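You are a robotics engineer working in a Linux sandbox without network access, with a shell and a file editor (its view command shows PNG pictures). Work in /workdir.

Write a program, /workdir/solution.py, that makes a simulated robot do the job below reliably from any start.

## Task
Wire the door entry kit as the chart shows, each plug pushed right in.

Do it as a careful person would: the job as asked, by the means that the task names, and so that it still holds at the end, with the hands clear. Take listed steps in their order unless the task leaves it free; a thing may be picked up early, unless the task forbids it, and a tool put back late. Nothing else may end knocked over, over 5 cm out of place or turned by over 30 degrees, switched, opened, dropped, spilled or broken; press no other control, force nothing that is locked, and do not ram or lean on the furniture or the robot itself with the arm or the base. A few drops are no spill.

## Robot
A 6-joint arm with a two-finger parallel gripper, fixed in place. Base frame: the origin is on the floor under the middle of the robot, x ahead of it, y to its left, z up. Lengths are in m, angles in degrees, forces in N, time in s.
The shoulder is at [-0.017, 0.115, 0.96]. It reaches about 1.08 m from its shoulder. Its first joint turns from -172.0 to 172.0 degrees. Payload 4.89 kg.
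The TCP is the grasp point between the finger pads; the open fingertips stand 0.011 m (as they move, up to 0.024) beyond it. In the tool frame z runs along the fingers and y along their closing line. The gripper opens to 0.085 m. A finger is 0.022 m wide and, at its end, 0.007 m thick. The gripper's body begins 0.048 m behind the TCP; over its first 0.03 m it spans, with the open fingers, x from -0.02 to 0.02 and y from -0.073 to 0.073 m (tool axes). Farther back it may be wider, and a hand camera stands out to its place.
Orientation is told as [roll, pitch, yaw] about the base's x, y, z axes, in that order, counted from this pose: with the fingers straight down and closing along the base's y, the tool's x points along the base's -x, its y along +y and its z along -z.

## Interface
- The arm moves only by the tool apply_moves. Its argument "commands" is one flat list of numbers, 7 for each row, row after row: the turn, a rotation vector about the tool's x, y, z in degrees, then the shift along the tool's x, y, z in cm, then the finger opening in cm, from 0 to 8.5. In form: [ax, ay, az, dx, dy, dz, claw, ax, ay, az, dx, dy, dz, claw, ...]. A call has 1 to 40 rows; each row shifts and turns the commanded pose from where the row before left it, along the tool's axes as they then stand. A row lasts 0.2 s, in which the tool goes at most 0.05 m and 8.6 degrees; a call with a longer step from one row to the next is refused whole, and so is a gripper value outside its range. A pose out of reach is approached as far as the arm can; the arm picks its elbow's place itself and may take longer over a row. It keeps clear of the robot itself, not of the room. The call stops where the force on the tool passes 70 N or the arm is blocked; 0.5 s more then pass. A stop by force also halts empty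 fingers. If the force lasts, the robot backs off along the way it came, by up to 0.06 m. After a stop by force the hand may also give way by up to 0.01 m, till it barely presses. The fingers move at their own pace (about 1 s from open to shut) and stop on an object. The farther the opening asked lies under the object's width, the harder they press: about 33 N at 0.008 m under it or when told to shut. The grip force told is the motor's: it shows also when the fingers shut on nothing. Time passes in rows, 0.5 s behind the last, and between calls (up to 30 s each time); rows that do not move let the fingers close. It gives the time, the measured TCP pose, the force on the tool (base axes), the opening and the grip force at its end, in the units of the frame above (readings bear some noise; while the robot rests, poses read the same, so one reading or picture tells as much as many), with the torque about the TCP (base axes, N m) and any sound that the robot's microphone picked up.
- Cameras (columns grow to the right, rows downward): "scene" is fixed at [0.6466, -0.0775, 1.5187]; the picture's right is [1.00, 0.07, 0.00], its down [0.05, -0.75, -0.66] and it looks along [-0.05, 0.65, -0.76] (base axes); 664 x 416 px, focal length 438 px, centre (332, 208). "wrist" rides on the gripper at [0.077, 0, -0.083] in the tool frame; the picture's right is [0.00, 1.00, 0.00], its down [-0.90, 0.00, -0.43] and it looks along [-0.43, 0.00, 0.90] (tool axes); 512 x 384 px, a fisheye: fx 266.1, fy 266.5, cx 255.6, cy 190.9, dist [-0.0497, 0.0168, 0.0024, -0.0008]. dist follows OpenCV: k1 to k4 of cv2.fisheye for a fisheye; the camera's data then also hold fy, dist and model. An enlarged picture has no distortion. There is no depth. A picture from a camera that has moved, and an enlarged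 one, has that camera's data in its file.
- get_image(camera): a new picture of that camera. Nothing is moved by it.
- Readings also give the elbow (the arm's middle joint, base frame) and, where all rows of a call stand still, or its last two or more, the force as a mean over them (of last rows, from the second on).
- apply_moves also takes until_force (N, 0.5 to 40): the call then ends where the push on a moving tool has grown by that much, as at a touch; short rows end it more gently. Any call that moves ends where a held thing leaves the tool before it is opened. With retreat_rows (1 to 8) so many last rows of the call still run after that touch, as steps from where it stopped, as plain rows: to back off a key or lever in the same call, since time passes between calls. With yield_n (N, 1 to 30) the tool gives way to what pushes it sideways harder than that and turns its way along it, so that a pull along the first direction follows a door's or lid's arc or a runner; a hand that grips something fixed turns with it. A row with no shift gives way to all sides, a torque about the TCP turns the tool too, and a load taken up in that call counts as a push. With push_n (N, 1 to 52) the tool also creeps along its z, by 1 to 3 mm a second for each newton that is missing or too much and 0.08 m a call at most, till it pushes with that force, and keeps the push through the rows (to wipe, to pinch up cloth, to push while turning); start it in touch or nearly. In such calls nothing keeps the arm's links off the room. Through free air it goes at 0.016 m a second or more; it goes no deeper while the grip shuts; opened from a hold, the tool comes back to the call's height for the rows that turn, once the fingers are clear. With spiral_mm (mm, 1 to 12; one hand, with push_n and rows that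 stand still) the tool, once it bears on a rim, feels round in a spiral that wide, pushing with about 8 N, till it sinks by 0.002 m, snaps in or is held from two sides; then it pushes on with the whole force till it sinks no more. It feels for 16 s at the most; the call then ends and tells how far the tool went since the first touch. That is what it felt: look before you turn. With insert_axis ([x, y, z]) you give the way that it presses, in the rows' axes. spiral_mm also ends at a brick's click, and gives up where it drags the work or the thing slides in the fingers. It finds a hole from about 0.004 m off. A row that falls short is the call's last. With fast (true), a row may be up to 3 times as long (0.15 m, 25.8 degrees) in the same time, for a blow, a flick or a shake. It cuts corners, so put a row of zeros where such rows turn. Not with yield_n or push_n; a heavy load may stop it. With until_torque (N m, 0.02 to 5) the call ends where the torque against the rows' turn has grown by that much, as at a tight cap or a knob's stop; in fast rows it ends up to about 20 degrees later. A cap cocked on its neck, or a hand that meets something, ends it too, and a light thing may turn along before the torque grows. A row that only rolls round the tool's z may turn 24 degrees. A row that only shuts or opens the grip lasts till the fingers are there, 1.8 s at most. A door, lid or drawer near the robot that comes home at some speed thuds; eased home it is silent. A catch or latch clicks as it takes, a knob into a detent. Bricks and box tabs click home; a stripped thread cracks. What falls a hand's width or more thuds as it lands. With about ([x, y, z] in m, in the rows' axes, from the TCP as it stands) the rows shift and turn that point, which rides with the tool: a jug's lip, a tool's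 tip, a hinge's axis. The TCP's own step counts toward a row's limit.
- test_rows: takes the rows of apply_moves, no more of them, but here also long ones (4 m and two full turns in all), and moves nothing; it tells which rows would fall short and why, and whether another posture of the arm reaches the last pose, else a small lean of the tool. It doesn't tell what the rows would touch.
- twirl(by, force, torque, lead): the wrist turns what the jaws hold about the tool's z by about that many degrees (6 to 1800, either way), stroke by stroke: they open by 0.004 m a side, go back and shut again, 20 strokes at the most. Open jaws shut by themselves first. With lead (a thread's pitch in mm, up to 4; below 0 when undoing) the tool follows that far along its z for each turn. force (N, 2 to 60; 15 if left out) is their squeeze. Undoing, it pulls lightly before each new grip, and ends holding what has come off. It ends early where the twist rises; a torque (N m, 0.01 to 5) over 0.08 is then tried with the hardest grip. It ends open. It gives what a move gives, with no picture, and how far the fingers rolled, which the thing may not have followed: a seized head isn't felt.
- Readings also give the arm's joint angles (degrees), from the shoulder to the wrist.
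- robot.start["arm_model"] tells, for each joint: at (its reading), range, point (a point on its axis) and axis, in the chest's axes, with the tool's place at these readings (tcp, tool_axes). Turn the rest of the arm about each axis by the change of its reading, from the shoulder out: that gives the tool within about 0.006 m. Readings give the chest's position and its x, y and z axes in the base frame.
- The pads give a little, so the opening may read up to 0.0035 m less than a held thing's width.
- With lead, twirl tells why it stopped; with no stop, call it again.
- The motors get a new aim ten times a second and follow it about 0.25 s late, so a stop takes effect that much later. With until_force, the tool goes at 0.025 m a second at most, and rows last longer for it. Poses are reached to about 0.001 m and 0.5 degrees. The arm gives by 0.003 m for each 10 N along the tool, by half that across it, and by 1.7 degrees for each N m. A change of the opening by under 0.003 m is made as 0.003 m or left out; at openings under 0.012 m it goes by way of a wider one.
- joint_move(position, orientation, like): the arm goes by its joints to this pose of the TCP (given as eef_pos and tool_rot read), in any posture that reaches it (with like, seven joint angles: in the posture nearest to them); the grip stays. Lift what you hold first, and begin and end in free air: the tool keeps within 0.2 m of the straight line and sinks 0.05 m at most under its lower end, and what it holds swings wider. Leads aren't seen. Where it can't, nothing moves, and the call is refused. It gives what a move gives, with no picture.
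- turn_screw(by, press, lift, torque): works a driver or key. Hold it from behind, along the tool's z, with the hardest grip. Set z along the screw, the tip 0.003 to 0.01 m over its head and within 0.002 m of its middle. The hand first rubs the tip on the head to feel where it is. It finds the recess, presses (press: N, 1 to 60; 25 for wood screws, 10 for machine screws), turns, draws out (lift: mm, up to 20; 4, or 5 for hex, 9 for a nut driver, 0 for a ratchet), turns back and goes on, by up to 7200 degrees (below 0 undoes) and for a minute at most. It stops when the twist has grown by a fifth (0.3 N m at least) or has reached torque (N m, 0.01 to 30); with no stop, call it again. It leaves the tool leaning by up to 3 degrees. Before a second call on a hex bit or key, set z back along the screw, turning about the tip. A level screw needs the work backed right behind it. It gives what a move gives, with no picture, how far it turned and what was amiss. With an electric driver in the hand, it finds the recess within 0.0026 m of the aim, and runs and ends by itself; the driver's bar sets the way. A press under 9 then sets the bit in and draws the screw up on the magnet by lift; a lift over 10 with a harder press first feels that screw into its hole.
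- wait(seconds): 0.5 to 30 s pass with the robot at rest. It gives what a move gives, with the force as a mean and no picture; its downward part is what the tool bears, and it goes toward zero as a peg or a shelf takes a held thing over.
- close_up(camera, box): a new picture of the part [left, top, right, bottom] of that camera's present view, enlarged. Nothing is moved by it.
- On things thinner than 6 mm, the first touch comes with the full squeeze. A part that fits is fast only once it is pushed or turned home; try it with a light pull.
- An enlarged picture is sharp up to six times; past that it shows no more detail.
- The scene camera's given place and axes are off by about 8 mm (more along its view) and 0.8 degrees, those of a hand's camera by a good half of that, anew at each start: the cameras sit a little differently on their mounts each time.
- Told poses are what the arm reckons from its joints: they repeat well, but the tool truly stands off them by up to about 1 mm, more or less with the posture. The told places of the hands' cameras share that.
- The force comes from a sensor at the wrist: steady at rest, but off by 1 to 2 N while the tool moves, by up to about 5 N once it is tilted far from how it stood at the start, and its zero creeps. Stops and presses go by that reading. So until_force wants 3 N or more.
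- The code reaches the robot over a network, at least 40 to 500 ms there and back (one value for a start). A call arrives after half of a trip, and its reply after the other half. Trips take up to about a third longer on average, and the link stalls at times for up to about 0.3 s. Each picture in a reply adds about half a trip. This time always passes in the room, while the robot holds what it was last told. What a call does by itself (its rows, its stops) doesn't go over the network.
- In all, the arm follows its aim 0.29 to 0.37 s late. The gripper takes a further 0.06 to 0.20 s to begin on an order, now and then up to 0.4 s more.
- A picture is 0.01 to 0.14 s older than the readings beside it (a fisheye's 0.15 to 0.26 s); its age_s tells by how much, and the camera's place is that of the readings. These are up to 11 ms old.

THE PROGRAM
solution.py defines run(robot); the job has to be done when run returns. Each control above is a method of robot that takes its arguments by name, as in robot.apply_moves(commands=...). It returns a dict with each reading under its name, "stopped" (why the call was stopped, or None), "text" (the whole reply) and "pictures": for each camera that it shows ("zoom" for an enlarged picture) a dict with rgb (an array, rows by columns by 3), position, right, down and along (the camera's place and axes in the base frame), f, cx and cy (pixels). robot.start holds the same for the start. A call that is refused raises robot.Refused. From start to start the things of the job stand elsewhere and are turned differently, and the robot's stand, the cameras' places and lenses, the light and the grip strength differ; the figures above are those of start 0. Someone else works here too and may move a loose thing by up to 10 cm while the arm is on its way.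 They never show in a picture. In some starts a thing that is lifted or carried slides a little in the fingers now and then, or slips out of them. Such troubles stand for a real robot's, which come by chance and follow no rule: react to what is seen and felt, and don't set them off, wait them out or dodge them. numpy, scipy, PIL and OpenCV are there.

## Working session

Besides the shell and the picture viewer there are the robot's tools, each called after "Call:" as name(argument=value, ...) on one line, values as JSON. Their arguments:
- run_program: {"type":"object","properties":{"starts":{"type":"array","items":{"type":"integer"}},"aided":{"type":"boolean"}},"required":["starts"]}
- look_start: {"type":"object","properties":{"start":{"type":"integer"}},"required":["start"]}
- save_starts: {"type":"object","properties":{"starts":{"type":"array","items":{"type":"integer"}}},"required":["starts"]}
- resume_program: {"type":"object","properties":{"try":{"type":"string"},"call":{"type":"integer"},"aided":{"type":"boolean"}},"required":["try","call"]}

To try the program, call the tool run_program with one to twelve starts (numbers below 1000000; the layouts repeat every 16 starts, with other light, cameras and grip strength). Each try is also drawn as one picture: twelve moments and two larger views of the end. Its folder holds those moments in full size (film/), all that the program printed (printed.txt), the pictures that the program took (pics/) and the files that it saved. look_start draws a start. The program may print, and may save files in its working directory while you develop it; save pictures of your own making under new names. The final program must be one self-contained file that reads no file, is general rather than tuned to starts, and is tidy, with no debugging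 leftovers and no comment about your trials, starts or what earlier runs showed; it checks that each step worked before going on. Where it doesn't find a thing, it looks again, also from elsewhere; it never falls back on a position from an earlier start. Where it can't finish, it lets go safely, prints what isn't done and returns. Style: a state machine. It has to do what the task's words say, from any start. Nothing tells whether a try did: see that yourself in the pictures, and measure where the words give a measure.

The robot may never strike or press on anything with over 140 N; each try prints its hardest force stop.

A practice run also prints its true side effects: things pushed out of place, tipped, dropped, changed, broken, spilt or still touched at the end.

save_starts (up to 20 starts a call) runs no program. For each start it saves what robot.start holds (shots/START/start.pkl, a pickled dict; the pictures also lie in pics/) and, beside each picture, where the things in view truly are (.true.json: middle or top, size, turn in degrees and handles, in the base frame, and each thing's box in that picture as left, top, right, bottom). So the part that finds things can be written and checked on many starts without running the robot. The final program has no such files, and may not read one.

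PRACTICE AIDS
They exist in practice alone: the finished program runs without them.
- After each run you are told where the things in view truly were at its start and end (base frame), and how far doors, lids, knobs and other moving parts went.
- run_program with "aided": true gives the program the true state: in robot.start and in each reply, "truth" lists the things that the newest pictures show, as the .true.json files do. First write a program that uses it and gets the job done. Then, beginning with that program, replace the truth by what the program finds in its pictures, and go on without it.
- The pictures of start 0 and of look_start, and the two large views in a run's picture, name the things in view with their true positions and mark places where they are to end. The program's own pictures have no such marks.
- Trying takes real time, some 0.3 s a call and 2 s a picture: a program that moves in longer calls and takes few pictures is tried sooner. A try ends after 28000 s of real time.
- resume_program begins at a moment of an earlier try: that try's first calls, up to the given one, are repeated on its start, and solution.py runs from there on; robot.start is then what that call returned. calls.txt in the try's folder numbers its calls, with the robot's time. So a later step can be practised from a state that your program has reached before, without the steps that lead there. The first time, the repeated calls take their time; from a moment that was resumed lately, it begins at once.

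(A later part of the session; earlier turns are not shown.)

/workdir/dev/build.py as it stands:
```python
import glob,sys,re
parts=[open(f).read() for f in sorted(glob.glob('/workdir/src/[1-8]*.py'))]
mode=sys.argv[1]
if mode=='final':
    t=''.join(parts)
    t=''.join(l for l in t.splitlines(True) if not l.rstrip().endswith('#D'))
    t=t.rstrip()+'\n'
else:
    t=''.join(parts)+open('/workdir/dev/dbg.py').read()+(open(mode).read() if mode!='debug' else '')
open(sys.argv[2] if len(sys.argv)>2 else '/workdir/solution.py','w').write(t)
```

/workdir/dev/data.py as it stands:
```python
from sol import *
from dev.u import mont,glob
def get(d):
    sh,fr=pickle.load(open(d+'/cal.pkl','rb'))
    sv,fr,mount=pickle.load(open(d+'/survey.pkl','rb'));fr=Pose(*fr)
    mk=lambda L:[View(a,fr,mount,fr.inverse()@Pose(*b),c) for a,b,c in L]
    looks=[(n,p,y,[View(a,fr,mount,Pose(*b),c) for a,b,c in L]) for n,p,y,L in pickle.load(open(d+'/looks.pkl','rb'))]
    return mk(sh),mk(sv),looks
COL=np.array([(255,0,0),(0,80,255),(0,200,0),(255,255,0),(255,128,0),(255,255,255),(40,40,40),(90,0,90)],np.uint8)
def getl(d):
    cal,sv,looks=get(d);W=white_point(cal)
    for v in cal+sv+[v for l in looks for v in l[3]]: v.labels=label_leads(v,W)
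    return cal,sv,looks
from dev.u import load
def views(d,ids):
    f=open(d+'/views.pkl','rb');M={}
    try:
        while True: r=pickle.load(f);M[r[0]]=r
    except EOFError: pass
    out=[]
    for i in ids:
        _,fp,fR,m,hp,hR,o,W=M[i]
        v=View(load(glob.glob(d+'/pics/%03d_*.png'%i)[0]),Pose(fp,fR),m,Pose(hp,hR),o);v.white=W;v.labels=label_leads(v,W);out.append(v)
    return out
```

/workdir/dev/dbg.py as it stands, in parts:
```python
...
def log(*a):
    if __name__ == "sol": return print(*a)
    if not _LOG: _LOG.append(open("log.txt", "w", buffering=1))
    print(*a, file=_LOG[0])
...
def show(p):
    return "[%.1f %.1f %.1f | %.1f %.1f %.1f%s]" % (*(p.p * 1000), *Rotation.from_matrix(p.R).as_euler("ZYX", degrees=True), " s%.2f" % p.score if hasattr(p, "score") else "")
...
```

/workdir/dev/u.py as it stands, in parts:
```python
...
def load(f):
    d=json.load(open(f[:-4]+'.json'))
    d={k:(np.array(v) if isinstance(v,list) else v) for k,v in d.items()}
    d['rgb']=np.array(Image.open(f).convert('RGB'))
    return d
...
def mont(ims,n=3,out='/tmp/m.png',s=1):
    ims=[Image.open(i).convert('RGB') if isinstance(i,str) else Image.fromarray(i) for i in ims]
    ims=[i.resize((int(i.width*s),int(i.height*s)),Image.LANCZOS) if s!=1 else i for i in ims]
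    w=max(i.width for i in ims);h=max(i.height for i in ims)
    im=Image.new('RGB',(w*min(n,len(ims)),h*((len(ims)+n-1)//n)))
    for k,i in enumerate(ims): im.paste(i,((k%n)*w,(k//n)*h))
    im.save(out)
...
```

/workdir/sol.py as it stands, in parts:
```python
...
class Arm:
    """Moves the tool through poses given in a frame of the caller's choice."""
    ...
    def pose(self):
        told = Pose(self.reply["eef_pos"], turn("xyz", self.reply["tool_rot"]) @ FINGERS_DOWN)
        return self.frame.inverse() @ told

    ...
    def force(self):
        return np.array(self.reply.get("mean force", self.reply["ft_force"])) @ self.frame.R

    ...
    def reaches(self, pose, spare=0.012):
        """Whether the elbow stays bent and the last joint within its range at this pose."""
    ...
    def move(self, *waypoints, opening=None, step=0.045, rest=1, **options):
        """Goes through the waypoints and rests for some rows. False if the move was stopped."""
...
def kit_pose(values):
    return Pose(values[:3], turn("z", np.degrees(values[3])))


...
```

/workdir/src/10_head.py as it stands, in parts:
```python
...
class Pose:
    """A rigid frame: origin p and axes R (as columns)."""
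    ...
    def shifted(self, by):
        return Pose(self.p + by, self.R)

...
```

View /workdir/runs/008_start0/film.png

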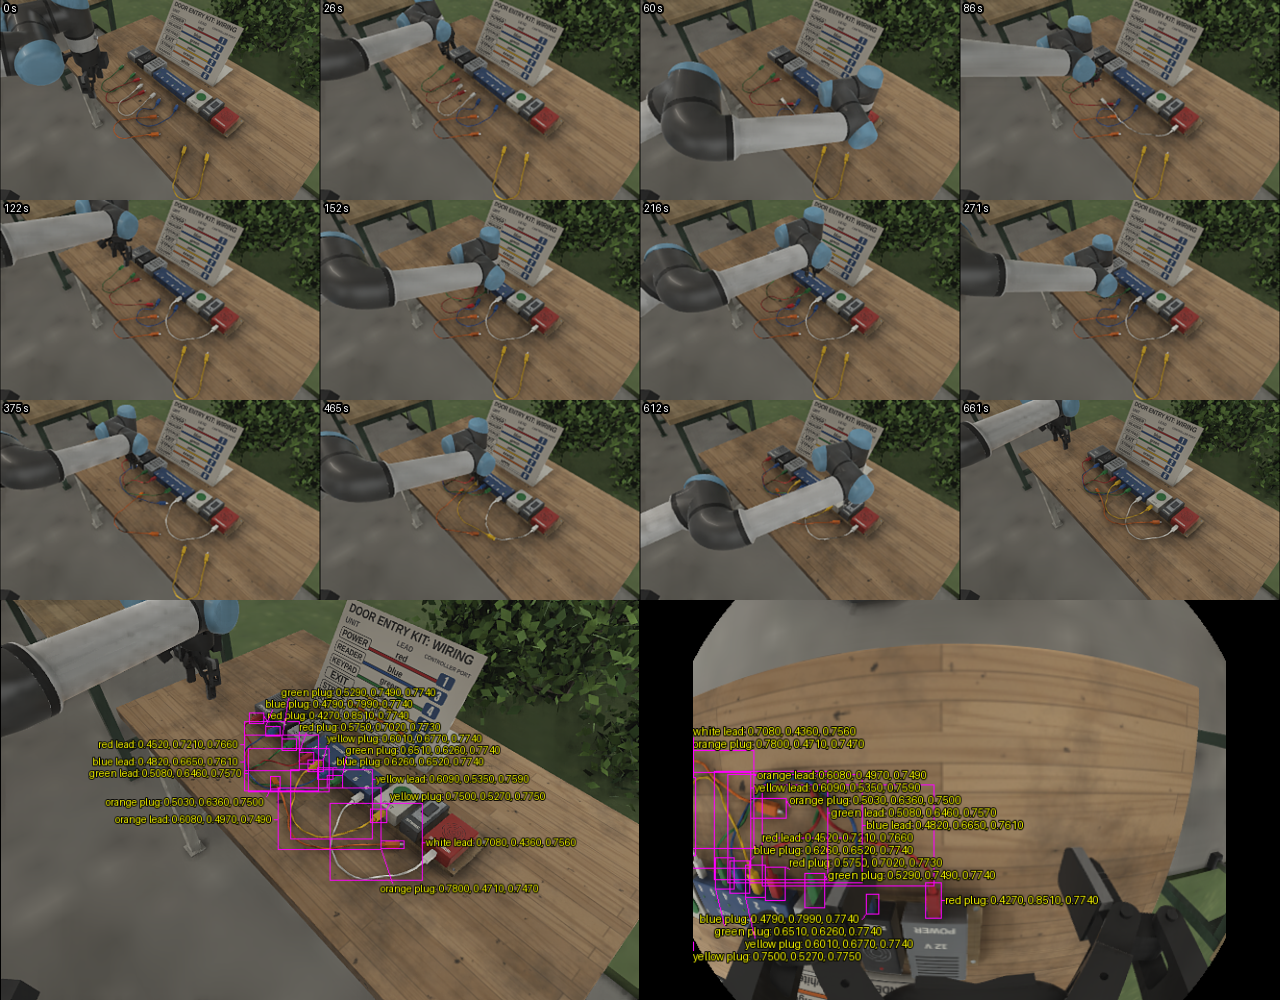

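```bash
cd /workdir && grep -v -E "^   (red|green|white|blue|orange)|^(choose|push|release|align|grasp|carry|survey) call|  carry|hold0|relaxed" runs/008_start13/log.txt | cut -c1-190 | awk 'NR<20 || !/^   yellow/ || NR>170' | head -230
```

```text
locate call 0 pic 0 t 0 real 0
kit [ 0.69   0.554  0.732 -0.808] [[0.82, 0.58, 0.63], [0.35, 0.3, -0.03]]
kit [ 0.69   0.542  0.729 -0.787] [[0.83, 0.8, 0.74], [0.84, 0.84, 0.81]]
measure call 4 pic 2 t 7 real 4
calib [6, 3, 6, 3, 10, 6, 3, 6] [0.2  0.34] [ 0.6859  0.5434  0.7406 -0.7863] [ 1.   6.3 -7.3 -2.7  4.6  2. ]
   yellow [218.9 -135.6 5.6 | 91.8 -3.3 -15.4 s0.83] [306.8 -141.6 6.1 | 85.4 -0.1 -13.7 s0.80]
order ('white', 'red', 'blue', 'green', 'orange', 'yellow') {('white', 'red'): 3.0, ('white', 'blue'): 14.2, ('white', 'orange'): 3.4, ('white', 'yellow'): 2.6, ('red', 'green'): 3.9, ('blue
CHOOSE white SOUNDER [-27.1 -66.4 8.4 | 84.3 -3.8 -5.0 s0.89]
inspect call 30 pic 15 t 56 real 30
  inspect [-27.1 -66.9 7.8 | 86.1 -0.6 0.6 s1.00]
  way 0.0 [-2.   0.  -2.  23.   2.1] lean 0.6
  between [-27.2 -67.7 7.8 | 86.5 -0.6 0.6] 1.0 [-0.1 -0.5  0.7]
  grip 0.0141 25.9 [-0.2 -0.5  0.7]
  hold [298.5 -30.4 33.5 | 89.9 -0.4 -0.2] [298.1 -30.3 33.5 | 89.7 -1.1 -0.2] 0.4 []
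  socket [-0.5  0.   1. ]
  push -0.007 7.7 [ 2.2 -3.4  2.2] None
  push -0.003 5.4 [ 1.7 -9.5  3.1] None
  push 0.001 3.4 [  1.3 -17.2   4.8] None
  push 0.004 -0.1 [  1.8 -14.1   3.6] snap
  SEATED white SOUNDER [299.7 -16.1 34.8 | 89.9 0.0 0.1] 0.97 []
CHOOSE white port 6 [-26.9 -95.0 7.6 | 160.2 3.7 -10.4 s0.94]
inspect call 65 pic 27 t 120 real 80
  inspect [-26.5 -96.6 7.4 | 162.8 0.3 -0.7 s1.00]
  way 0.0 [-2.   0.  -2.  23.   1.7] lean 0.0
  between [-26.4 -96.3 7.4 | 162.5 0.3 -0.7] 1.0 [ 0.3 -0.4  0.5]
  grip 0.0141 26.0 [ 0.3 -0.6  0.5]
  hold [89.1 -31.3 33.2 | 90.1 -0.4 0.1] [89.2 -31.2 33.2 | 90.1 -0.4 0.1] 0.32 []
back_off call 80 pic 33 t 148 real 103
CHOOSE white port 6 [79.5 -30.8 8.2 | 109.2 1.7 2.7 s0.92]
inspect call 92 pic 38 t 167 real 115
  inspect [79.1 -30.5 7.3 | 109.3 0.2 -0.6 s0.99]
  way 0.0 [-2.   0.  -2.  23.   1.6] lean 0.0
  between [79.4 -30.0 7.4 | 109.4 0.2 -0.5] 1.0 [-0.4 -0.4  0.3]
  grip 0.0141 26.2 [-0.2 -0.3  0.3]
  hold [90.0 -30.4 32.9 | 90.2 -0.0 -0.1] [90.2 -31.0 32.8 | 90.2 -0.0 -0.1] 0.37 []
back_off call 107 pic 44 t 193 real 137
CHOOSE white port 6 [89.2 -30.4 9.3 | 102.6 1.9 -5.6 s0.93]
inspect call 119 pic 49 t 212 real 150
  inspect [89.1 -30.3 8.5 | 103.3 4.3 -0.5 s1.00]
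  way 0.0 [-2.   0.  -2.  23.   2.8] lean 0.0
  between [89.5 -31.3 8.6 | 103.3 4.3 -0.5] 1.0 [ 0.7 -0.6  0.6]
  grip 0.0141 26.1 [ 0.7 -0.4  0.5]
  hold [90.7 -30.3 32.5 | 90.1 -0.3 -0.0] [90.6 -30.5 32.1 | 90.1 -0.2 -0.0] 0.3 []
back_off call 134 pic 55 t 238 real 173
CHOOSE white port 6 [90.9 -24.8 9.3 | 99.4 3.8 -0.3 s0.90]
inspect call 146 pic 60 t 257 real 185
  inspect [91.3 -26.1 8.4 | 98.6 3.4 -0.3 s1.00]
  way 0.0 [-2.   0.  -2.  23.   2.7] lean 0.0
  between [91.5 -27.0 8.5 | 98.6 3.4 -0.2] 1.0 [ 0.4 -0.8  0.8]
  grip 0.0141 25.8 [ 0.3 -0.7  0.9]
STOP None [ 0.0024  0.0013 -0.0021] [ 0.8 -0.8  0.4] []
back_off call 160 pic 65 t 282 real 206
CHOOSE white port 6 [91.8 -24.1 9.8 | 98.9 5.5 -1.1 s0.86]
inspect call 172 pic 70 t 300 real 218
  inspect [92.1 -24.3 8.4 | 98.6 4.8 -2.6 s1.00]
  way 0.0 [-2.   0.  -2.  23.   2.7] lean 0.0
  between [92.7 -26.1 8.5 | 98.8 4.9 -2.4] 1.0 [ 0.2 -0.5  0.7]
  grip 0.0141 25.8 [ 0.1 -0.4  1.1]
  hold [89.9 -32.1 33.8 | 90.2 -0.1 0.2] [90.0 -32.1 33.5 | 90.3 -0.4 0.2] 0.54 []
  socket [-0.1  0.   0.8]
  push -0.007 8.4 [-1.  -2.6 -1.6] None
  push -0.003 6.1 [-0.6 -8.   0.5] None
  push 0.001 2.6 [-1.3 -8.7  0.8] snap
  SEATED white port 6 [89.6 -16.7 34.6 | 90.0 0.0 -0.2] 0.6 []
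order ('green', 'red', 'blue', 'orange', 'yellow') {('green', 'red'): 1.0, ('blue', 'orange'): 3.0, ('orange', 'yellow'): 1.0} {'blue': {'white', 'red', 'orange'}, 'orange': {'red', 'white'}
CHOOSE green port 4 [-312.5 -73.4 6.6 | 82.6 -2.4 -2.3 s0.90]
inspect call 207 pic 82 t 358 real 266
  inspect [-312.9 -72.9 8.0 | 83.1 -2.1 -3.7 s0.98]
  way 0.0 [-2.   0.  -2.  23.   2.3] lean 2.1
  between [-313.0 -73.4 8.0 | 83.3 -2.1 -3.6] 1.0 [ 0.1 -0.3  1. ]
  grip 0.0141 25.9 [ 0.3 -0.3  1. ]
  hold [19.7 -32.3 34.1 | 89.8 -0.4 0.2] [19.3 -32.2 33.8 | 89.7 -0.8 0.2] 0.6 [([-222.3, -104.4, 6.4], 90), ([18.7, -32.8, 32.4], 88)]
  socket [-0.4  0.   0.3]
  push -0.007 8.0 [-2.  -1.8  1.5] None
  push -0.003 5.8 [-2.9 -6.4  3.2] None
  push 0.001 2.4 [-2.4 -9.8  3.3] None
  push 0.004 0.1 [ -3.4 -12.9   3.7] snap
  SEATED green port 4 [18.1 -14.1 34.1 | 90.3 -0.0 -0.1] 0.88 [([-221.6, -103.7, 6.4], 90), ([17.3, -15.8, 33.4], 89)]
CHOOSE green KEYPAD [-220.7 -104.2 7.6 | 149.3 -3.4 -0.2 s0.95]
inspect call 242 pic 94 t 420 real 312
  inspect [-221.1 -104.1 7.8 | 148.4 -2.0 -3.6 s1.00]
  way 0.0 [-2.   0.  -2.  23.   2.1] lean 2.0
  between [-221.0 -104.0 7.8 | 148.1 -2.0 -3.5] 1.0 [ 0.2 -0.1  1.1]
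  grip 0.0141 26.1 [ 0.1 -0.2  1.3]
  hold [-153.7 -31.7 34.3 | 89.9 -0.4 0.1] [-153.8 -31.5 33.9 | 89.9 -0.2 0.1] 0.73 [([-154.5, -32.2, 32.4], 88), ([17.3, -15.8, 33.4], 89)]
  socket [-0.4  0.   0.5]
  push -0.007 8.3 [-0.6 -2.3  0.2] None
  push -0.003 5.8 [-4.  -6.8  2.8] None
  push 0.001 3.7 [ -3.6 -13.5   3.1] None
  push 0.004 0.2 [ -3.4 -11.4   2.3] snap
  SEATED green KEYPAD [-155.9 -15.0 34.3 | 90.3 -0.0 -0.3] 1.0 [([-156.6, -15.9, 34.4], 89), ([17.3, -15.8, 33.4], 89)]
order ('red', 'blue', 'orange', 'yellow') {('blue', 'orange'): 3.0, ('orange', 'yellow'): 1.0} {'red': {'green'}, 'blue': {'white', 'red', 'orange'}, 'orange': {'red', 'white'}}
CHOOSE red POWER [-160.7 -120.1 6.8 | 149.1 -1.9 -2.4 s0.93]
inspect call 277 pic 106 t 480 real 358
  inspect [-162.1 -119.8 6.5 | 149.1 -0.3 -1.9 s0.98]
  way 1.3 [ 2.   0.   2.  23.   0.8] lean 0.3
  between [-162.8 -119.4 6.5 | 148.3 -0.3 -1.7] 1.0 [-0.2  0.4  1.2]
  grip 0.0141 26.0 [-0.2  0.2  1.2]
  hold [-298.7 -31.5 34.5 | 90.1 -0.5 0.2] [-298.5 -31.2 34.1 | 90.0 -0.3 0.2] 0.7 [([-299.4, -33.0, 34.4], 90), ([-2.4, -128.9, 8.4], 85)]
  socket [-0.2  0.   0.3]
  push -0.007 7.2 [-2.2 -0.3 -1.6] None
  push -0.003 5.4 [-2.8 -6.  -0.6] None
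  push 0.001 3.4 [ -1.6 -12.8   0.3] None
  push 0.004 0.7 [ -0.9 -13.7   0. ] None
  push 0.007 -1.0 [ -1.3 -16.6  -0.5] snap
  SEATED red POWER [-300.0 -15.1 34.1 | 90.2 -0.0 0.4] 1.0 [([-300.9, -16.1, 33.4], 90), ([-2.4, -128.9, 8.4], 85)]
CHOOSE red port 1 [-2.2 -129.6 9.8 | 16.3 0.7 4.0 s0.96]
inspect call 313 pic 118 t 543 real 416
  inspect [-0.7 -128.5 8.2 | 16.7 4.5 7.3 s1.00]
  way 3.1 [ 6.   0.   2.  19.   2.5] lean 0.0
  between [-0.7 -128.9 8.2 | 16.2 4.6 7.0] 1.0 [ 0.4 -0.1  1.5]
  grip 0.0141 25.7 [ 0.2 -0.3  1.3]
  hold [-89.3 -31.6 33.5 | 90.2 -0.3 0.2] [-89.4 -32.2 32.6 | 90.1 0.2 0.2] 0.7 [([-300.9, -16.1, 33.4], 90), ([-90.1, -32.9, 33.4], 89)]
  socket [-0.3  0.   0.5]
  push -0.007 8.2 [-0.7 -1.9 -0.4] None
  push -0.003 6.3 [-1.1 -8.4  1. ] None
  push 0.001 4.3 [ -1.3 -16.2   1.3] None
  push 0.004 0.5 [ -1.2 -14.1   0.7] snap
  SEATED red port 1 [-90.0 -15.2 34.3 | 90.1 -0.0 0.1] 1.0 [([-300.9, -16.1, 33.4], 90), ([-90.9, -16.6, 34.4], 88)]
order ('blue', 'orange', 'yellow') {('blue', 'orange'): 3.0, ('orange', 'yellow'): 4.0} {'blue': {'white', 'orange'}, 'yellow': {'white'}, 'orange': {'yellow', 'white'}}
CHOOSE blue READER [52.5 -81.8 7.0 | 80.7 -0.5 0.0 s0.89]
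inspect call 348 pic 130 t 605 real 477
  inspect [51.9 -81.3 8.3 | 80.1 -4.1 2.1 s0.97]
  way 5.0 [-30.    0.   -7.   23.    2.6] lean 4.1
  between [51.5 -81.3 8.3 | 80.4 -4.0 2.0] 1.0 [ 0.2 -1.1  0.6]
  grip 0.0141 25.2 [ 0.1 -0.9  0.8]
  hold [-225.8 -31.5 33.7 | 90.0 -0.3 0.0] [-225.8 -31.9 33.9 | 90.1 -0.6 -0.0] 0.58 [([-226.6, -32.3, 32.4], 86), ([105.8, -106.9, 6.4], 90)]
  socket [-0.2  0.   0.7]
  push -0.007 9.2 [ 0.8 -6.6  1.8] None
  push -0.003 8.5 [  0.8 -17.4   6.2] None
  push 0.001 8.2 [  1.8 -28.2   9.1] None
  push 0.004 0.3 [  1.1 -13.9   5.9] snap
  SEATED blue READER [-226.0 -13.2 34.5 | 89.9 -0.0 0.1] 0.97 [([-227.3, -16.0, 34.4], 88), ([105.8, -106.9, 6.4], 90)]
CHOOSE blue port 3 [107.2 -107.9 7.8 | 10.7 -0.7 5.7 s0.73]
inspect call 383 pic 142 t 668 real 546
  inspect [107.8 -107.1 6.9 | 10.4 -1.2 -0.9 s0.82]
  way 3.4 [ 6.   0.   2.  23.   1.2] lean 1.2
  between [107.9 -107.3 6.9 | 10.5 -1.1 -0.9] 0.85 [0.6 0.1 1. ]
  grip 0.0141 25.8 [ 0.1 -0.3  1.7]
  hold [-18.5 -31.6 32.8 | 89.8 -0.3 0.4] [-18.6 -31.2 32.6 | 89.7 -0.9 0.4] 0.5 [([-226.6, -16.7, 34.4], 88), ([-19.4, -32.8, 32.4], 90)]
  socket [-0.2  0.   0.7]
  push -0.007 7.8 [ 2.3 -0.6  0.3] None
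  push -0.003 5.6 [ 1.7 -6.1  0.4] None
  push 0.001 3.3 [  2.  -13.3   4.1] None
  push 0.004 0.2 [  2.3 -15.4   5.1] None
  push 0.007 -1.6 [  2.2 -17.4   5.1] snap
  SEATED blue port 3 [-18.1 -14.4 34.5 | 89.9 -0.0 0.1] 0.67 [([-226.6, -16.7, 33.4], 89), ([-18.7, -15.1, 33.4], 90)]
STOP None [-0.0013 -0.0019 -0.0027] [-0.7 -0.3  1.6] []
order ('orange', 'yellow') {('orange', 'yellow'): 1.0} {'yellow': {'white'}, 'orange': {'white'}}
CHOOSE orange STRIKE [150.6 -50.7 6.5 | 67.2 -2.1 0.4 s0.75]
inspect call 419 pic 154 t 734 real 622
  inspect [150.2 -48.9 7.0 | 68.7 -0.1 -3.2 s0.99]
  way 0.0 [-2.   0.  -2.  23.   1.3] lean 0.1
  between [150.5 -48.1 7.0 | 68.7 -0.1 -3.1] 1.0 [-0.7 -0.1  0.9]
  grip 0.0141 26.0 [-0.7 -0.2  1.1]
  hold [226.8 -31.4 33.8 | 90.2 -0.1 -0.0] [227.0 -31.2 33.4 | 90.0 -0.6 0.0] 0.82 [([-64.7, -61.1, 12.4], 73), ([226.6, -32.6, 33.4], 90)]
  socket [-0.2  0.   0.8]
  push -0.007 7.4 [ 2.3 -1.4 -1.2] None
  push -0.003 4.5 [ 3.4 -4.2 -1.5] None
  push 0.001 1.1 [ 2.8 -7.9 -1.1] None
  push 0.004 -1.3 [ 2.4 -7.7  0.1] snap
  SEATED orange STRIKE [227.8 -15.0 34.6 | 90.0 0.0 0.7] 1.0 [([-64.7, -61.1, 12.4], 73), ([226.6, -15.6, 33.4], 89)]
   yellow [304.8 -140.5 5.6 | 64.9 -4.6 -10.5 s0.85] [181.8 -100.8 6.3 | 71.6 -1.4 -12.6 s0.69]
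CHOOSE orange port 5 [-64.1 -62.0 10.3 | 148.3 15.1 16.2 s0.71]
inspect call 454 pic 166 t 792 real 679
  inspect [-63.8 -62.5 13.5 | 145.0 13.2 -13.1 s1.00]
  way 0.0 [-2.   0.  -2.  23.   7.8] lean 0.0
  between [-64.0 -62.4 13.4 | 145.8 13.5 -12.6] 0.96 [-0.1 -0.   2.3]
  grip 0.0141 26.1 [-0.1 -0.1  2.3]
  hold [53.9 -32.2 34.3 | 90.2 0.0 0.2] [53.7 -32.3 33.5 | 90.2 0.3 0.2] 1.0 [([52.7, -31.3, 33.4], 84), ([226.6, -15.6, 33.4], 89)]
  socket [-0.2  0.   0.4]
  push -0.007 8.8 [ 0.4 -5.3  2.1] None
  push -0.003 6.3 [  0.1 -12.2   2.9] None
  push 0.001 5.0 [  0.1 -21.5   4.2] None
  push 0.004 1.3 [  0.  -20.6   4.4] snap
  SEATED orange port 5 [53.9 -15.2 34.2 | 90.0 0.0 0.2] 1.0 [([53.4, -16.5, 34.4], 86), ([226.6, -15.6, 33.4], 90)]
   yellow [305.3 -140.4 5.4 | 62.1 1.1 -15.4 s0.89] [182.2 -100.9 5.9 | 72.3 -0.9 -3.9 s0.83]
order ('yellow',) {} {'yellow': {'white', 'orange'}}
CHOOSE yellow port 2 [182.2 -100.9 5.9 | 72.3 -0.9 -3.9 s0.83]
inspect call 489 pic 178 t 852 real 732
  inspect [181.8 -100.3 7.1 | 71.7 -0.5 -2.5 s0.96]
  way 0.0 [-2.   0.  -2.  23.   1.4] lean 0.5
  between [182.1 -99.1 7.1 | 71.9 -0.5 -2.4] 1.0 [ 0.1 -0.4  2.2]
  grip 0.0141 25.6 [ 0.2 -0.4  2.2]
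  hold [-54.1 -31.7 34.6 | 90.3 0.0 0.3] [-53.9 -31.3 34.1 | 90.2 -0.5 0.3] 0.87 [([-54.8, -32.8, 34.4], 90), ([200.6, -119.6, 6.4], 90)]
  socket [-0.1 -0.   0.7]
  push -0.007 7.5 [ 1.  -1.4 -0.7] None
  push -0.003 5.6 [ 1.2 -6.9  1.2] None
  push 0.001 3.1 [  2.3 -14.2   2.5] None
  push 0.004 1.3 [  1.9 -17.3   2.4] None
  push 0.007 -0.8 [  1.8 -19.2   2.9] snap
  SEATED yellow port 2 [-54.1 -14.5 34.5 | 90.0 0.0 -0.0] 1.0 [([-54.8, -15.8, 34.4], 87), ([200.6, -119.6, 6.4], 90)]
   yellow [-52.1 -17.2 35.2 | 93.1 5.3 -11.1 s0.65]
finish call 525 pic 190 t 916 real 792
```

```bash
cd /workdir && python3 -c "
from dev.u import *
g=lambda d,i: glob.glob('runs/%s/pics/%03d_*.png'%(d,i))[0]
mont([g('008_start0',i) for i in (123,159,160,162,99,147)],3,s=0.8)"; sed -n 60,147p src/60_plug.py
```

```text
    for reach in reaches:
        found = [outline_offsets(view, index, pose, reach) for view in views]
        points, normals, offsets, trust = (np.concatenate(column) for column in zip(*found))
        slopes = np.column_stack([normals, np.cross(points, normals), np.ones(len(points))])
        back = pose.inverse() @ start
        pull = stiffness @ [*back.p, *Rotation.from_matrix(back.R).as_rotvec(), 0.0]
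        change = np.zeros(7)
        for scale in np.array([1.0, 0.4, 0.2, 0.15]) * reach:
            weights = trust / (1 + ((offsets - slopes @ change) / scale) ** 2)
            change = np.linalg.solve(slopes.T * weights @ slopes + stiffness, slopes.T * weights @ offsets + pull)
        pose = pose @ Pose(change[:3], Rotation.from_rotvec(change[3:6]).as_matrix())
    fit_plug.last = (change[6], points, normals, offsets - slopes @ change, trust)  #D
    return pose, np.mean((trust > 0) & (np.abs(offsets - slopes @ change) < 0.0008))


def plug_pattern():
    """Points that are a plug's colour, and points around them that are not (plug frame)."""
    body = box_corners(np.linspace(-0.013, 0.013, 6), [-0.005, 0.0, 0.005], [-0.004, 0.004])
    tail = box_corners(np.arange(-0.034, -0.017, 0.0015), [0.0], [0.0])
    around = np.vstack([box_corners(np.linspace(-0.013, 0.013, 4), [-0.014, 0.014], [0.0]),
                        box_corners([-0.032, -0.027, -0.022], [-0.008, 0.008], [0.0]),
                        box_corners([0.023, 0.029, 0.033], [-0.005, 0.005], [0.0]),
                        box_corners([0.029, 0.032, 0.035, 0.038], [-0.0015, 0.0015], [0.0])])
    return np.vstack([body, tail]), around


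PLUG_ON, PLUG_OFF = plug_pattern()


def plug_scores(views, index, centres, axes):
    """How well plugs at these centres and axes explain the views, from below 0 to 1."""
    on, off = (centres[..., None, :] + points @ np.swapaxes(axes, -1, -2) for points in (PLUG_ON, PLUG_OFF))
    total, seen = 0.0, 0.0
    for view in views:
        labels = view.sample(view.labels, on, smooth=False, outside=UNSEEN)
        spill = view.sample(view.labels, off, smooth=False, outside=UNSEEN) == index
        total = total + (labels == index).mean(axis=-1) - (labels == NOTHING).mean(axis=-1) - 0.6 * spill.mean(axis=-1)
        seen = seen + (labels != UNSEEN).mean(axis=-1)
    return total / np.maximum(seen, 1.2)


def thick_spots(view, index):
    """Rays to the places where a lead's colour is too wide for a cord."""
    mask = cv2.morphologyEx((view.labels == index).astype(np.uint8), cv2.MORPH_CLOSE, disc(view.picture["f"] / 70))
    mask &= view.labels != NOTHING
    depth = cv2.GaussianBlur(cv2.distanceTransform(mask, cv2.DIST_L2, 5), (0, 0), view.picture["f"] / 130)
    pixel = view.camera.p[2] / view.picture["f"]
    rays = []
    while depth.max() * pixel > 0.0028 and len(rays) < 6:
        row, column = np.unravel_index(depth.argmax(), depth.shape)
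        cv2.circle(depth, (int(column), int(row)), int(0.014 / pixel), 0, -1)
        ray = view.ray(column, row)
        if -ray[2] > 0.6 * np.linalg.norm(ray):
            rays.append(ray / -ray[2])
    return rays


def find_plugs(views, colour):
    """The poses of the plugs of one colour that the views show, best first, two at most."""
    index = COLOURS.index(colour)
    axes = turn("z", np.arange(0, 360, 10.0)[:, None])
    slides = np.array([-0.009, -0.0045, 0.0, 0.0045, 0.009])[:, None, None] * axes[:, :, 0]
    heights = np.arange(0.007, 0.062, 0.006)
    found = []
    for view in views:
        for ray in thick_spots(view, index):
            line = view.camera.p + np.outer(view.camera.p[2] - heights, ray)
            if any(score > 0.75 and np.linalg.norm(line - pose.p, axis=1).min() < 0.014 for score, pose in found):
                continue
            near = sorted(views, key=lambda other: np.linalg.norm(other.camera.p - line[0]))[:3]
            centres = line[:, None, None] + slides
            scores = plug_scores(near, index, centres, axes) - 1.5 * centres[..., 2]
            best = np.unravel_index(scores.argmax(), scores.shape)
            if scores[best] < 0.2:
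                continue
            pose, match = fit_plug(near, index, Pose(centres[best], axes[best[2]]), [0.005, 0.005, 0.004, 12, 10, 15])
            score = 0.6 * plug_scores(near, index, pose.p, pose.R) + 0.4 * match
            on_kit = pose.p[1] > -0.008 and abs(pose.p[0]) < 0.34 and pose.p[2] < UNIT_TOP + 0.004
            if score > 0.42 and not on_kit and pose.p[1] < 0.03:
                found.append((score, pose))
    plugs = []
    for score, pose in sorted(found, key=lambda item: -item[0]):
        if all(np.linalg.norm(pose.p - other.p) > 0.012 and not inside_plug(other.inner(pose.p), 0.003) for other in plugs):
            pose.score = score  #D
            plugs.append(pose)
    return plugs[:2]

Traceback (most recent call last):
  File "<string>", line 4, in <module>
    mont([g('008_start0',i) for i in (123,159,160,162,99,147)],3,s=0.8)
          ~^^^^^^^^^^^^^^^^
  File "<string>", line 3, in <lambda>
    g=lambda d,i: glob.glob('runs/%s/pics/%03d_*.png'%(d,i))[0]
                  ~~~~~~~~~~~~~~~~~~~~~~~~~~~~~~~~~~~~~~~~~~^^^
IndexError: list index out of range
```

View /tmp/m.png

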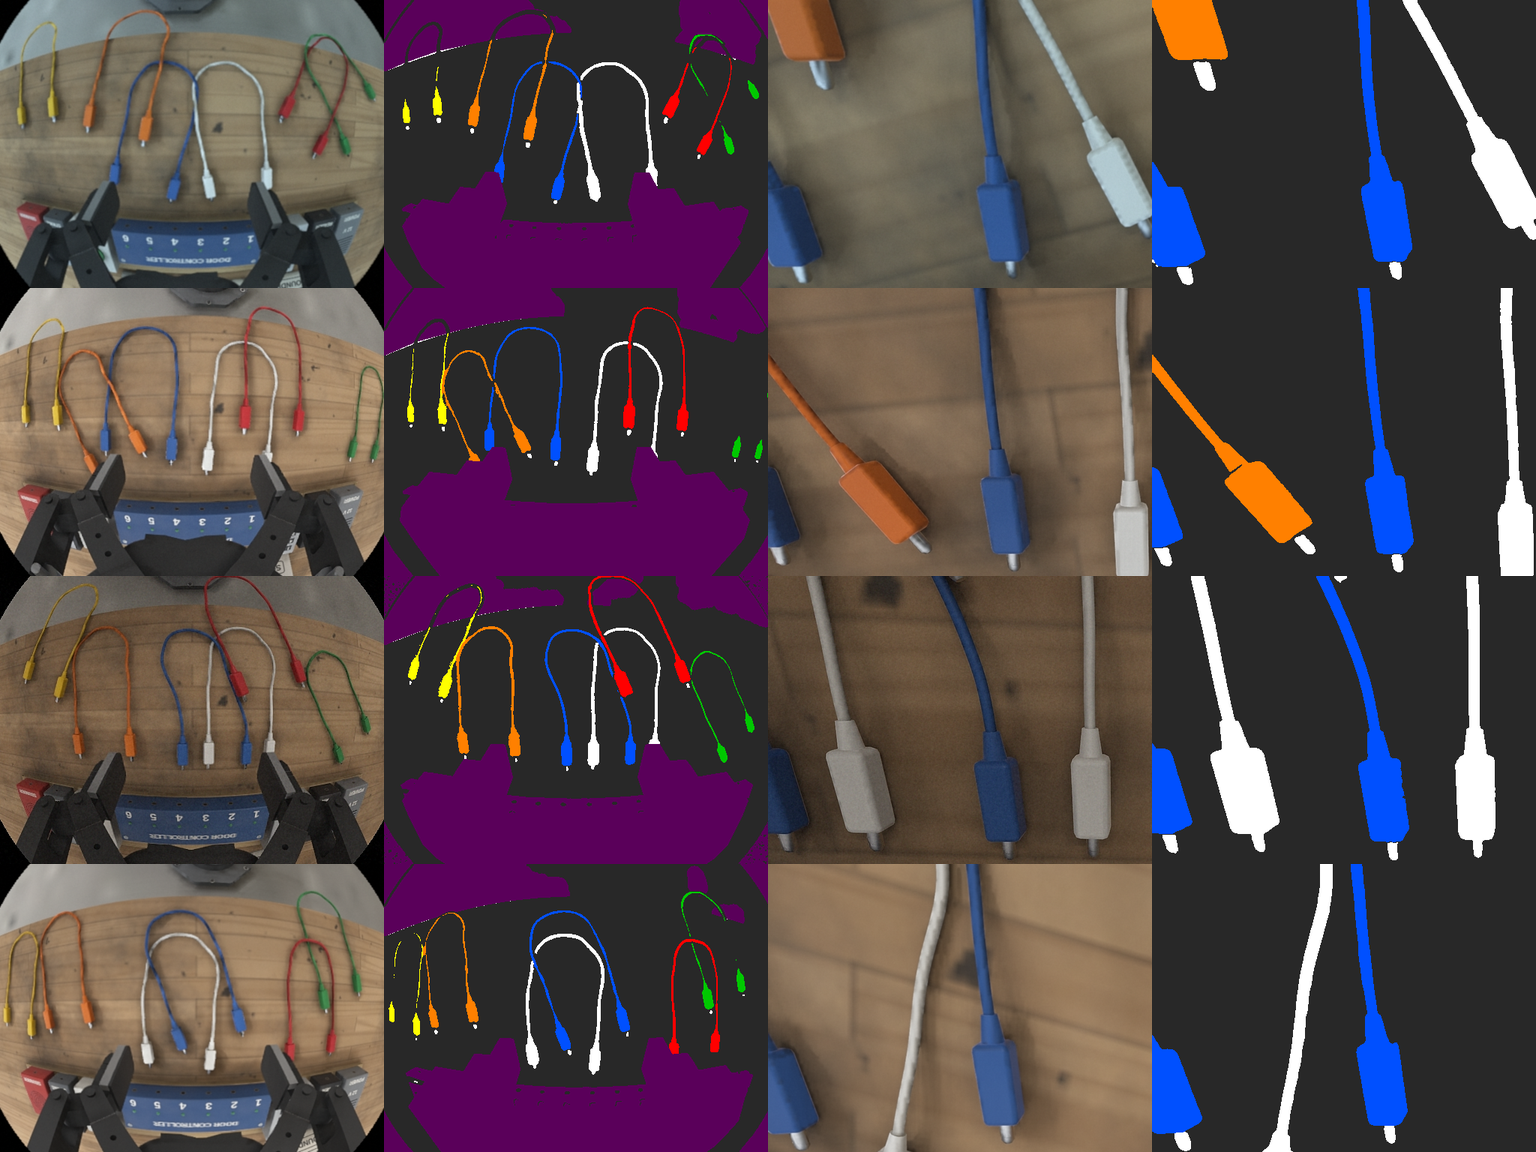

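```bash
cd /workdir && ls runs/008_start0/pics | grep png | tr '\n' ' ' | cut -c1-1500; echo; ls runs/008_start13/pics | grep png | wc -l; ls runs/008_start13/pics | grep png | tail -3; cat runs/008_start0/printed.txt | head; tail -22 runs/008_start13/log.txt | cut -c1-150; ls runs/008_start13/film
```

```text
000_scene.png 000_wrist.png 002_wrist.png 005_wrist.png 007_wrist.png 009_wrist.png 012_wrist.png 014_wrist.png 017_wrist.png 019_wrist.png 022_wrist.png 024_wrist.png 027_wrist.png 029_wrist.png 031_wrist.png 034_wrist.png 036_wrist.png 039_zoom.png 041_zoom.png 043_zoom.png 047_zoom.png 049_zoom.png 055_zoom.png 066_zoom.png 069_wrist.png 071_wrist.png 074_wrist.png 076_wrist.png 078_wrist.png 081_zoom.png 083_zoom.png 085_zoom.png 089_zoom.png 091_zoom.png 096_zoom.png 107_zoom.png 111_wrist.png 113_wrist.png 115_wrist.png 118_wrist.png 120_wrist.png 122_zoom.png 125_zoom.png 127_zoom.png 130_zoom.png 133_zoom.png 137_zoom.png 148_zoom.png 151_wrist.png 154_wrist.png 156_wrist.png 158_wrist.png 160_wrist.png 163_zoom.png 165_zoom.png 167_zoom.png 170_zoom.png 173_zoom.png 177_zoom.png 187_zoom.png 191_wrist.png 193_wrist.png 195_wrist.png 197_wrist.png 199_wrist.png 202_zoom.png 204_zoom.png 206_zoom.png 209_zoom.png 211_zoom.png 216_zoom.png 228_zoom.png 231_wrist.png 233_wrist.png 235_wrist.png 237_wrist.png 240_wrist.png 242_zoom.png 244_zoom.png 246_zoom.png 249_zoom.png 256_wrist.png 258_wrist.png 260_wrist.png 262_wrist.png 265_wrist.png 267_zoom.png 269_zoom.png 271_zoom.png 274_zoom.png 280_wrist.png 282_wrist.png 284_wrist.png 286_wrist.png 288_wrist.png 290_zoom.png 293_zoom.png 295_zoom.png 298_zoom.png 300_zoom.png 304_zoom.png 314_zoom.png 317_wrist.png 319_wrist.png 321_wrist.png 324_wrist.png 326_wrist.png 328_zoom.png 330_zoom.png 332_zoom.png 335_zoom.png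 

192
577_wrist.png
579_wrist.png
581_wrist.png
not done: ['port 5']
  carry 0.0141 [-0.1 -0.5  1.5]
align call 503 pic 183 t 879 real 760
  hold [-54.1 -31.7 34.6 | 90.3 0.0 0.3] [-53.9 -31.3 34.1 | 90.2 -0.5 0.3] 0.87 [([-54.8, -32.8, 34.4], 90), ([200.6, -119.6, 6.4], 90)]
  socket [-0.1 -0.   0.7]
push call 505 pic 184 t 882 real 763
  push -0.007 7.5 [ 1.  -1.4 -0.7] None
  push -0.003 5.6 [ 1.2 -6.9  1.2] None
  push 0.001 3.1 [  2.3 -14.2   2.5] None
  push 0.004 1.3 [  1.9 -17.3   2.4] None
  push 0.007 -0.8 [  1.8 -19.2   2.9] snap
  relaxed [ 1.  -0.1 -2.2]
release call 511 pic 184 t 894 real 779
  SEATED yellow port 2 [-54.1 -14.5 34.5 | 90.0 0.0 -0.0] 1.0 [([-54.8, -15.8, 34.4], 87), ([200.6, -119.6, 6.4], 90)]
survey call 514 pic 185 t 898 real 782
   red [-298.6 -16.5 32.7 | 89.9 2.0 2.0 s0.80] [-89.9 -14.6 33.4 | 92.0 -3.8 2.5 s0.76]
   blue [-225.0 -16.2 35.8 | 92.8 11.5 -11.5 s0.72]
   green
   yellow [-52.1 -17.2 35.2 | 93.1 5.3 -11.1 s0.65]
   orange [229.4 -19.1 30.1 | 86.7 0.7 -17.9 s0.60] [54.3 -24.9 35.4 | 88.9 2.3 -5.9 s0.51]
   white [300.6 -16.0 34.7 | 93.7 -3.5 -18.3 s0.68] [90.6 -17.5 36.0 | 86.3 -3.8 -3.9 s0.56]
choose call 525 pic 190 t 916 real 792
finish call 525 pic 190 t 916 real 792
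00_0s.png
01_36s.png
02_73s.png
03_110s.png
04_158s.png
05_226s.png
06_310s.png
07_428s.png
08_593s.png
09_695s.png
10_816s.png
11_917s.png
```

```bash
cd /workdir && python3 - <<'E'
from dev.ed import sub
sub('dev/data.py',"glob.glob(d+'/pics/%03d_*.png'%i)[0]","pic(d,i)")
sub('dev/data.py',"from dev.u import load","from dev.u import load,pic")
open('dev/u.py','a').write('''
def pic(d,i):
    L=sorted(glob.glob(d+'/pics/*.png'),key=lambda f:(int(f.split('/')[-1].split('_')[0]),f))
    return L[i+1]
''')
E
python3 dev/build.py debug sol.py; python3 -c "
from dev.u import *
a='runs/008_start0';b='runs/008_start13'
mont([pic(a,i) for i in (123,159,160,162)]+[pic(b,i) for i in (33,188,189,190)],4,s=0.75)"
```

```text
(no output)
```

View /tmp/m.png

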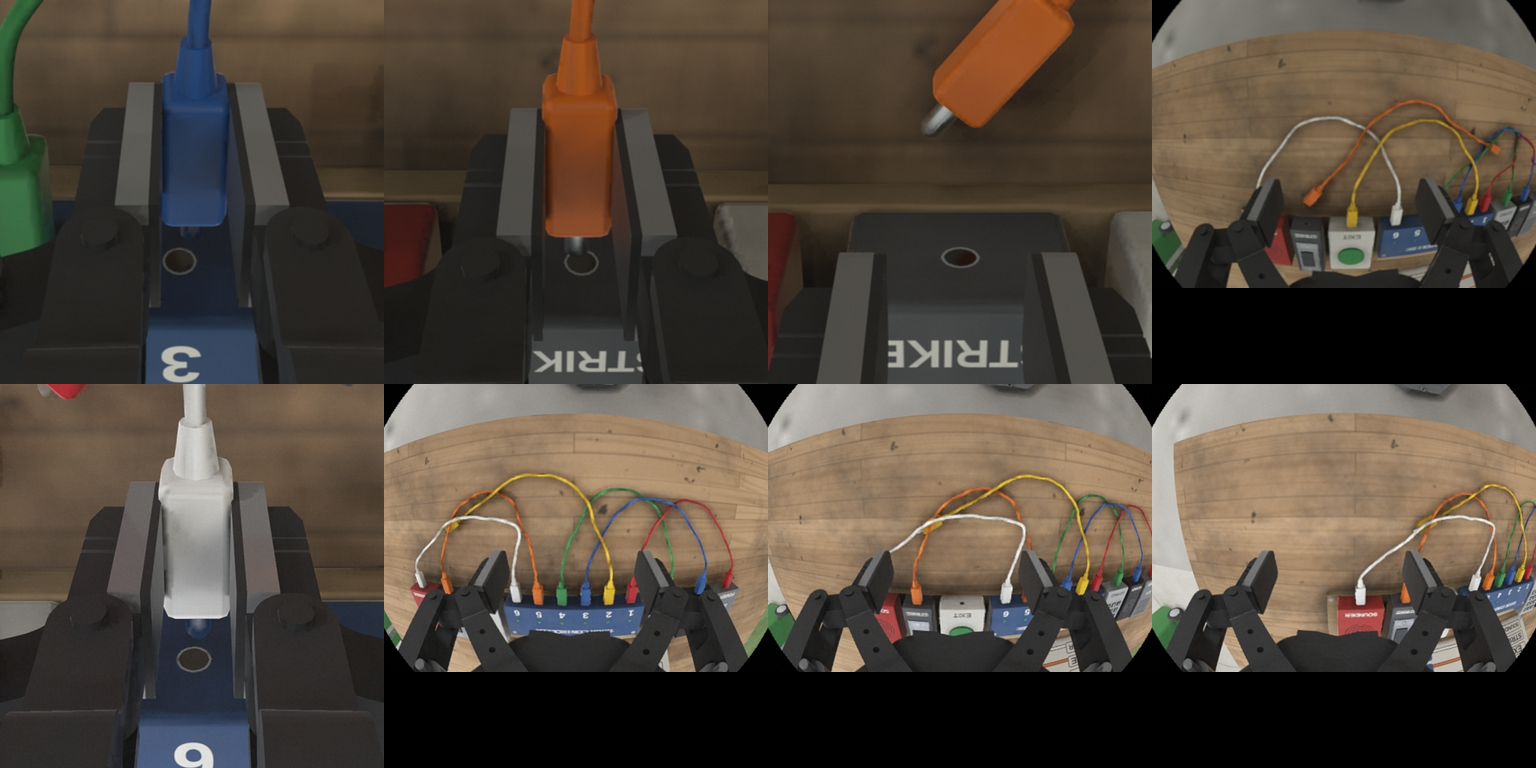

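```bash
cd /workdir && sed -n 184,197p runs/008_start0/calls.txt | cut -c1-330; ls dev; cat dev/build.py
```

```text
184 231.8 s apply_moves
185 231.8 s close_up
186 233.2 s apply_moves
187 234.8 s apply_moves
188 236.3 s apply_moves
189 238.0 s apply_moves
190 239.0 s apply_moves
191 240.3 s apply_moves
192 241.8 s apply_moves
193 243.0 s apply_moves
194 244.7 s apply_moves
195 246.0 s apply_moves
196 246.1 s close_up
197 247.2 s apply_moves
ba0.py
base.py
build.py
data.py
dbg.py
ed.py
t_survey.py
u.py
import glob,sys,re
parts=[open(f).read() for f in sorted(glob.glob('/workdir/src/[1-8]*.py'))]
mode=sys.argv[1]
if mode=='final':
    t=''.join(parts)
    t=''.join(l for l in t.splitlines(True) if not l.rstrip().endswith('#D'))
    t=t.rstrip()+'\n'
else:
    t=''.join(parts)+open('/workdir/dev/dbg.py').read()+(open(mode).read() if mode!='debug' else '')
open(sys.argv[2] if len(sys.argv)>2 else '/workdir/solution.py','w').write(t)
```

```bash
cd /workdir && cat > dev/t_push.py <<'E'

def run(robot):
    class R0: pass
    r0=R0(); r0.start=dict(robot.start); 
    import pickle
    r0.start.setdefault("arm_model", ARM)
    r0.apply_moves=robot.apply_moves
    arm=Arm(r0); arm.frame=kit_pose([0.6495,0.6501,0.7394,-0.7851])
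    def mv(p,**k):
        arm.move(p,**k); arm.base_aim=arm.frame@p
        log(show(p),'err',((arm.pose.p-p.p)*1000).round(1),Rotation.from_matrix(arm.pose.R@p.R.T).as_rotvec(degrees=True).round(2),arm.force.round(1),arm.reply["joint angles"],arm.reply["clock"],arm.reply["text"].split("chest axes")[1].split("\n")[1:], [arm.reaches(p,s) for s in (0,0.01,0.02,0.03,0.05)])
    p0=arm.pose
    for d in (6,10,14,17,20,13):
        mv(p0.shifted([0,d/1000,0]),step=0.002,rest=2)
    log(arm.reply["text"])
    arm.move(opening=0.021,rest=2)
    p=arm.aim
    mv(p.shifted([0,0,0.04]),step=0.02)
    mv(p.shifted([0,0,0.07]),step=0.02)
    for x in (-0.3,-0.018,0.228,0.05):
        log('x',x)
        q=Pose([x,-0.05,0.17],p.R)
        mv(q,step=0.02)
        q=q.shifted([0,0.024,-0.04]); mv(q,step=0.02)
        mv(q,rest=1); mv(q,rest=3)
        c=np.zeros(3)
        for k in range(5):
            c+=q.p-arm.pose.p
            q=q.shifted([0,0.002,0]); mv(q.shifted(c),rest=1); log('   net',((arm.pose.p-q.p)*1000).round(1))
        for k in range(3):
            q=q.shifted([0,0.003,0]); mv(q.shifted(c),rest=1); log('   open',((arm.pose.p-q.p)*1000).round(1))
E
python3 -c "
import pickle
m=pickle.load(open('shots/0/start.pkl','rb'))['arm_model']
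open('dev/t_push.py','a').write('ARM=%r\n'%m)"; tail -c 600 dev/t_push.py; python3 dev/build.py dev/t_push.py
```

```text
], [2.0, 164.0], [-66.0, 273.0], [-170.0, 170.0], [-175.0, 175.0]], 'point': [[0.06, 0.0, 0.0], [-0.0166, 0.1148, 0.0], [-0.0166, 0.1148, 0.0], [0.0976, 0.0335, 0.4221], [0.408, 0.2405, 0.3022], [0.3376, 0.3462, 0.3022], [0.4206, 0.4016, 0.202]], 'axis': [[0.0, 0.0, 1.0], [-0.5549, 0.8319, 0.0], [0.0, 0.0, 0.0], [-0.5549, 0.8319, 0.0], [0.5549, -0.8319, 0.0], [-0.8319, -0.5549, 0.0017], [-0.0015, -0.0008, -1.0]], 'slides': [False, False, False, False, False, False, False], 'tcp': [0.4204, 0.4015, 0.06], 'tool_axes': [[-1.0, -0.0002, 0.0015], [-0.0002, 1.0, -0.0008], [-0.0015, -0.0008, -1.0]]}
```

Call:
resume_program(try="008_start0", call=186, aided=true)

```text
start 0: the program ran to its end; ended at 308 s after 57 calls; force stops 0; side effects: none; picture: runs/009_start0/film.png
truly, at the start (base frame, m): red lead middle [0.415, 0.615, 0.744]; red plug middle [0.489, 0.715, 0.747], turned -57.0 degrees; red plug middle [0.523, 0.629, 0.747], turned -52.0 degrees; blue lead middle [0.584, 0.486, 0.746]; blue plug middle [0.608, 0.575, 0.747], turned -21.0 degrees; blue plug middle [0.692, 0.543, 0.747], turned -21.0 degrees; green lead middle [0.37, 0.687, 0.744]; green plug middle [0.391, 0.807, 0.747], turned -29.0 degrees; green plug middle [0.463, 0.748, 0.747], turned -29.0 degrees; yellow lead middle [0.738, 0.216, 0.743]; yellow plug middle [0.726, 0.332, 0.747], turned -17.0 degrees; yellow plug middle [0.812, 0.306, 0.747], turned -17.0 degrees; orange lead middle [0.494, 0.425, 0.742]; orange plug middle [0.592, 0.487, 0.747], turned -81.0 degrees; orange plug middle [0.606, 0.398, 0.747], turned -81.0 degrees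; white lead middle [0.481, 0.555, 0.744]
truly, at the end (base frame, m): red lead middle [0.454, 0.688, 0.765]; red plug middle [0.413, 0.808, 0.748], turned -7.0 degrees; red plug middle [0.558, 0.608, 0.752], turned 34.0 degrees; blue lead middle [0.585, 0.486, 0.746]; blue plug middle [0.609, 0.575, 0.747], turned -18.0 degrees; blue plug middle [0.692, 0.543, 0.747], turned -21.0 degrees; green lead middle [0.509, 0.633, 0.758]; green plug middle [0.529, 0.749, 0.774], turned -45.0 degrees; green plug middle [0.651, 0.627, 0.774], turned -47.0 degrees; yellow lead middle [0.738, 0.216, 0.743]; yellow plug middle [0.726, 0.332, 0.747], turned -17.0 degrees; yellow plug middle [0.812, 0.306, 0.747], turned -17.0 degrees; orange lead middle [0.494, 0.425, 0.742]; orange plug middle [0.592, 0.487, 0.748], turned -81.0 degrees; orange plug middle [0.606, 0.398, 0.747], turned -81.0 degrees; white lead middle [0.709, 0.435, 0.757]
```

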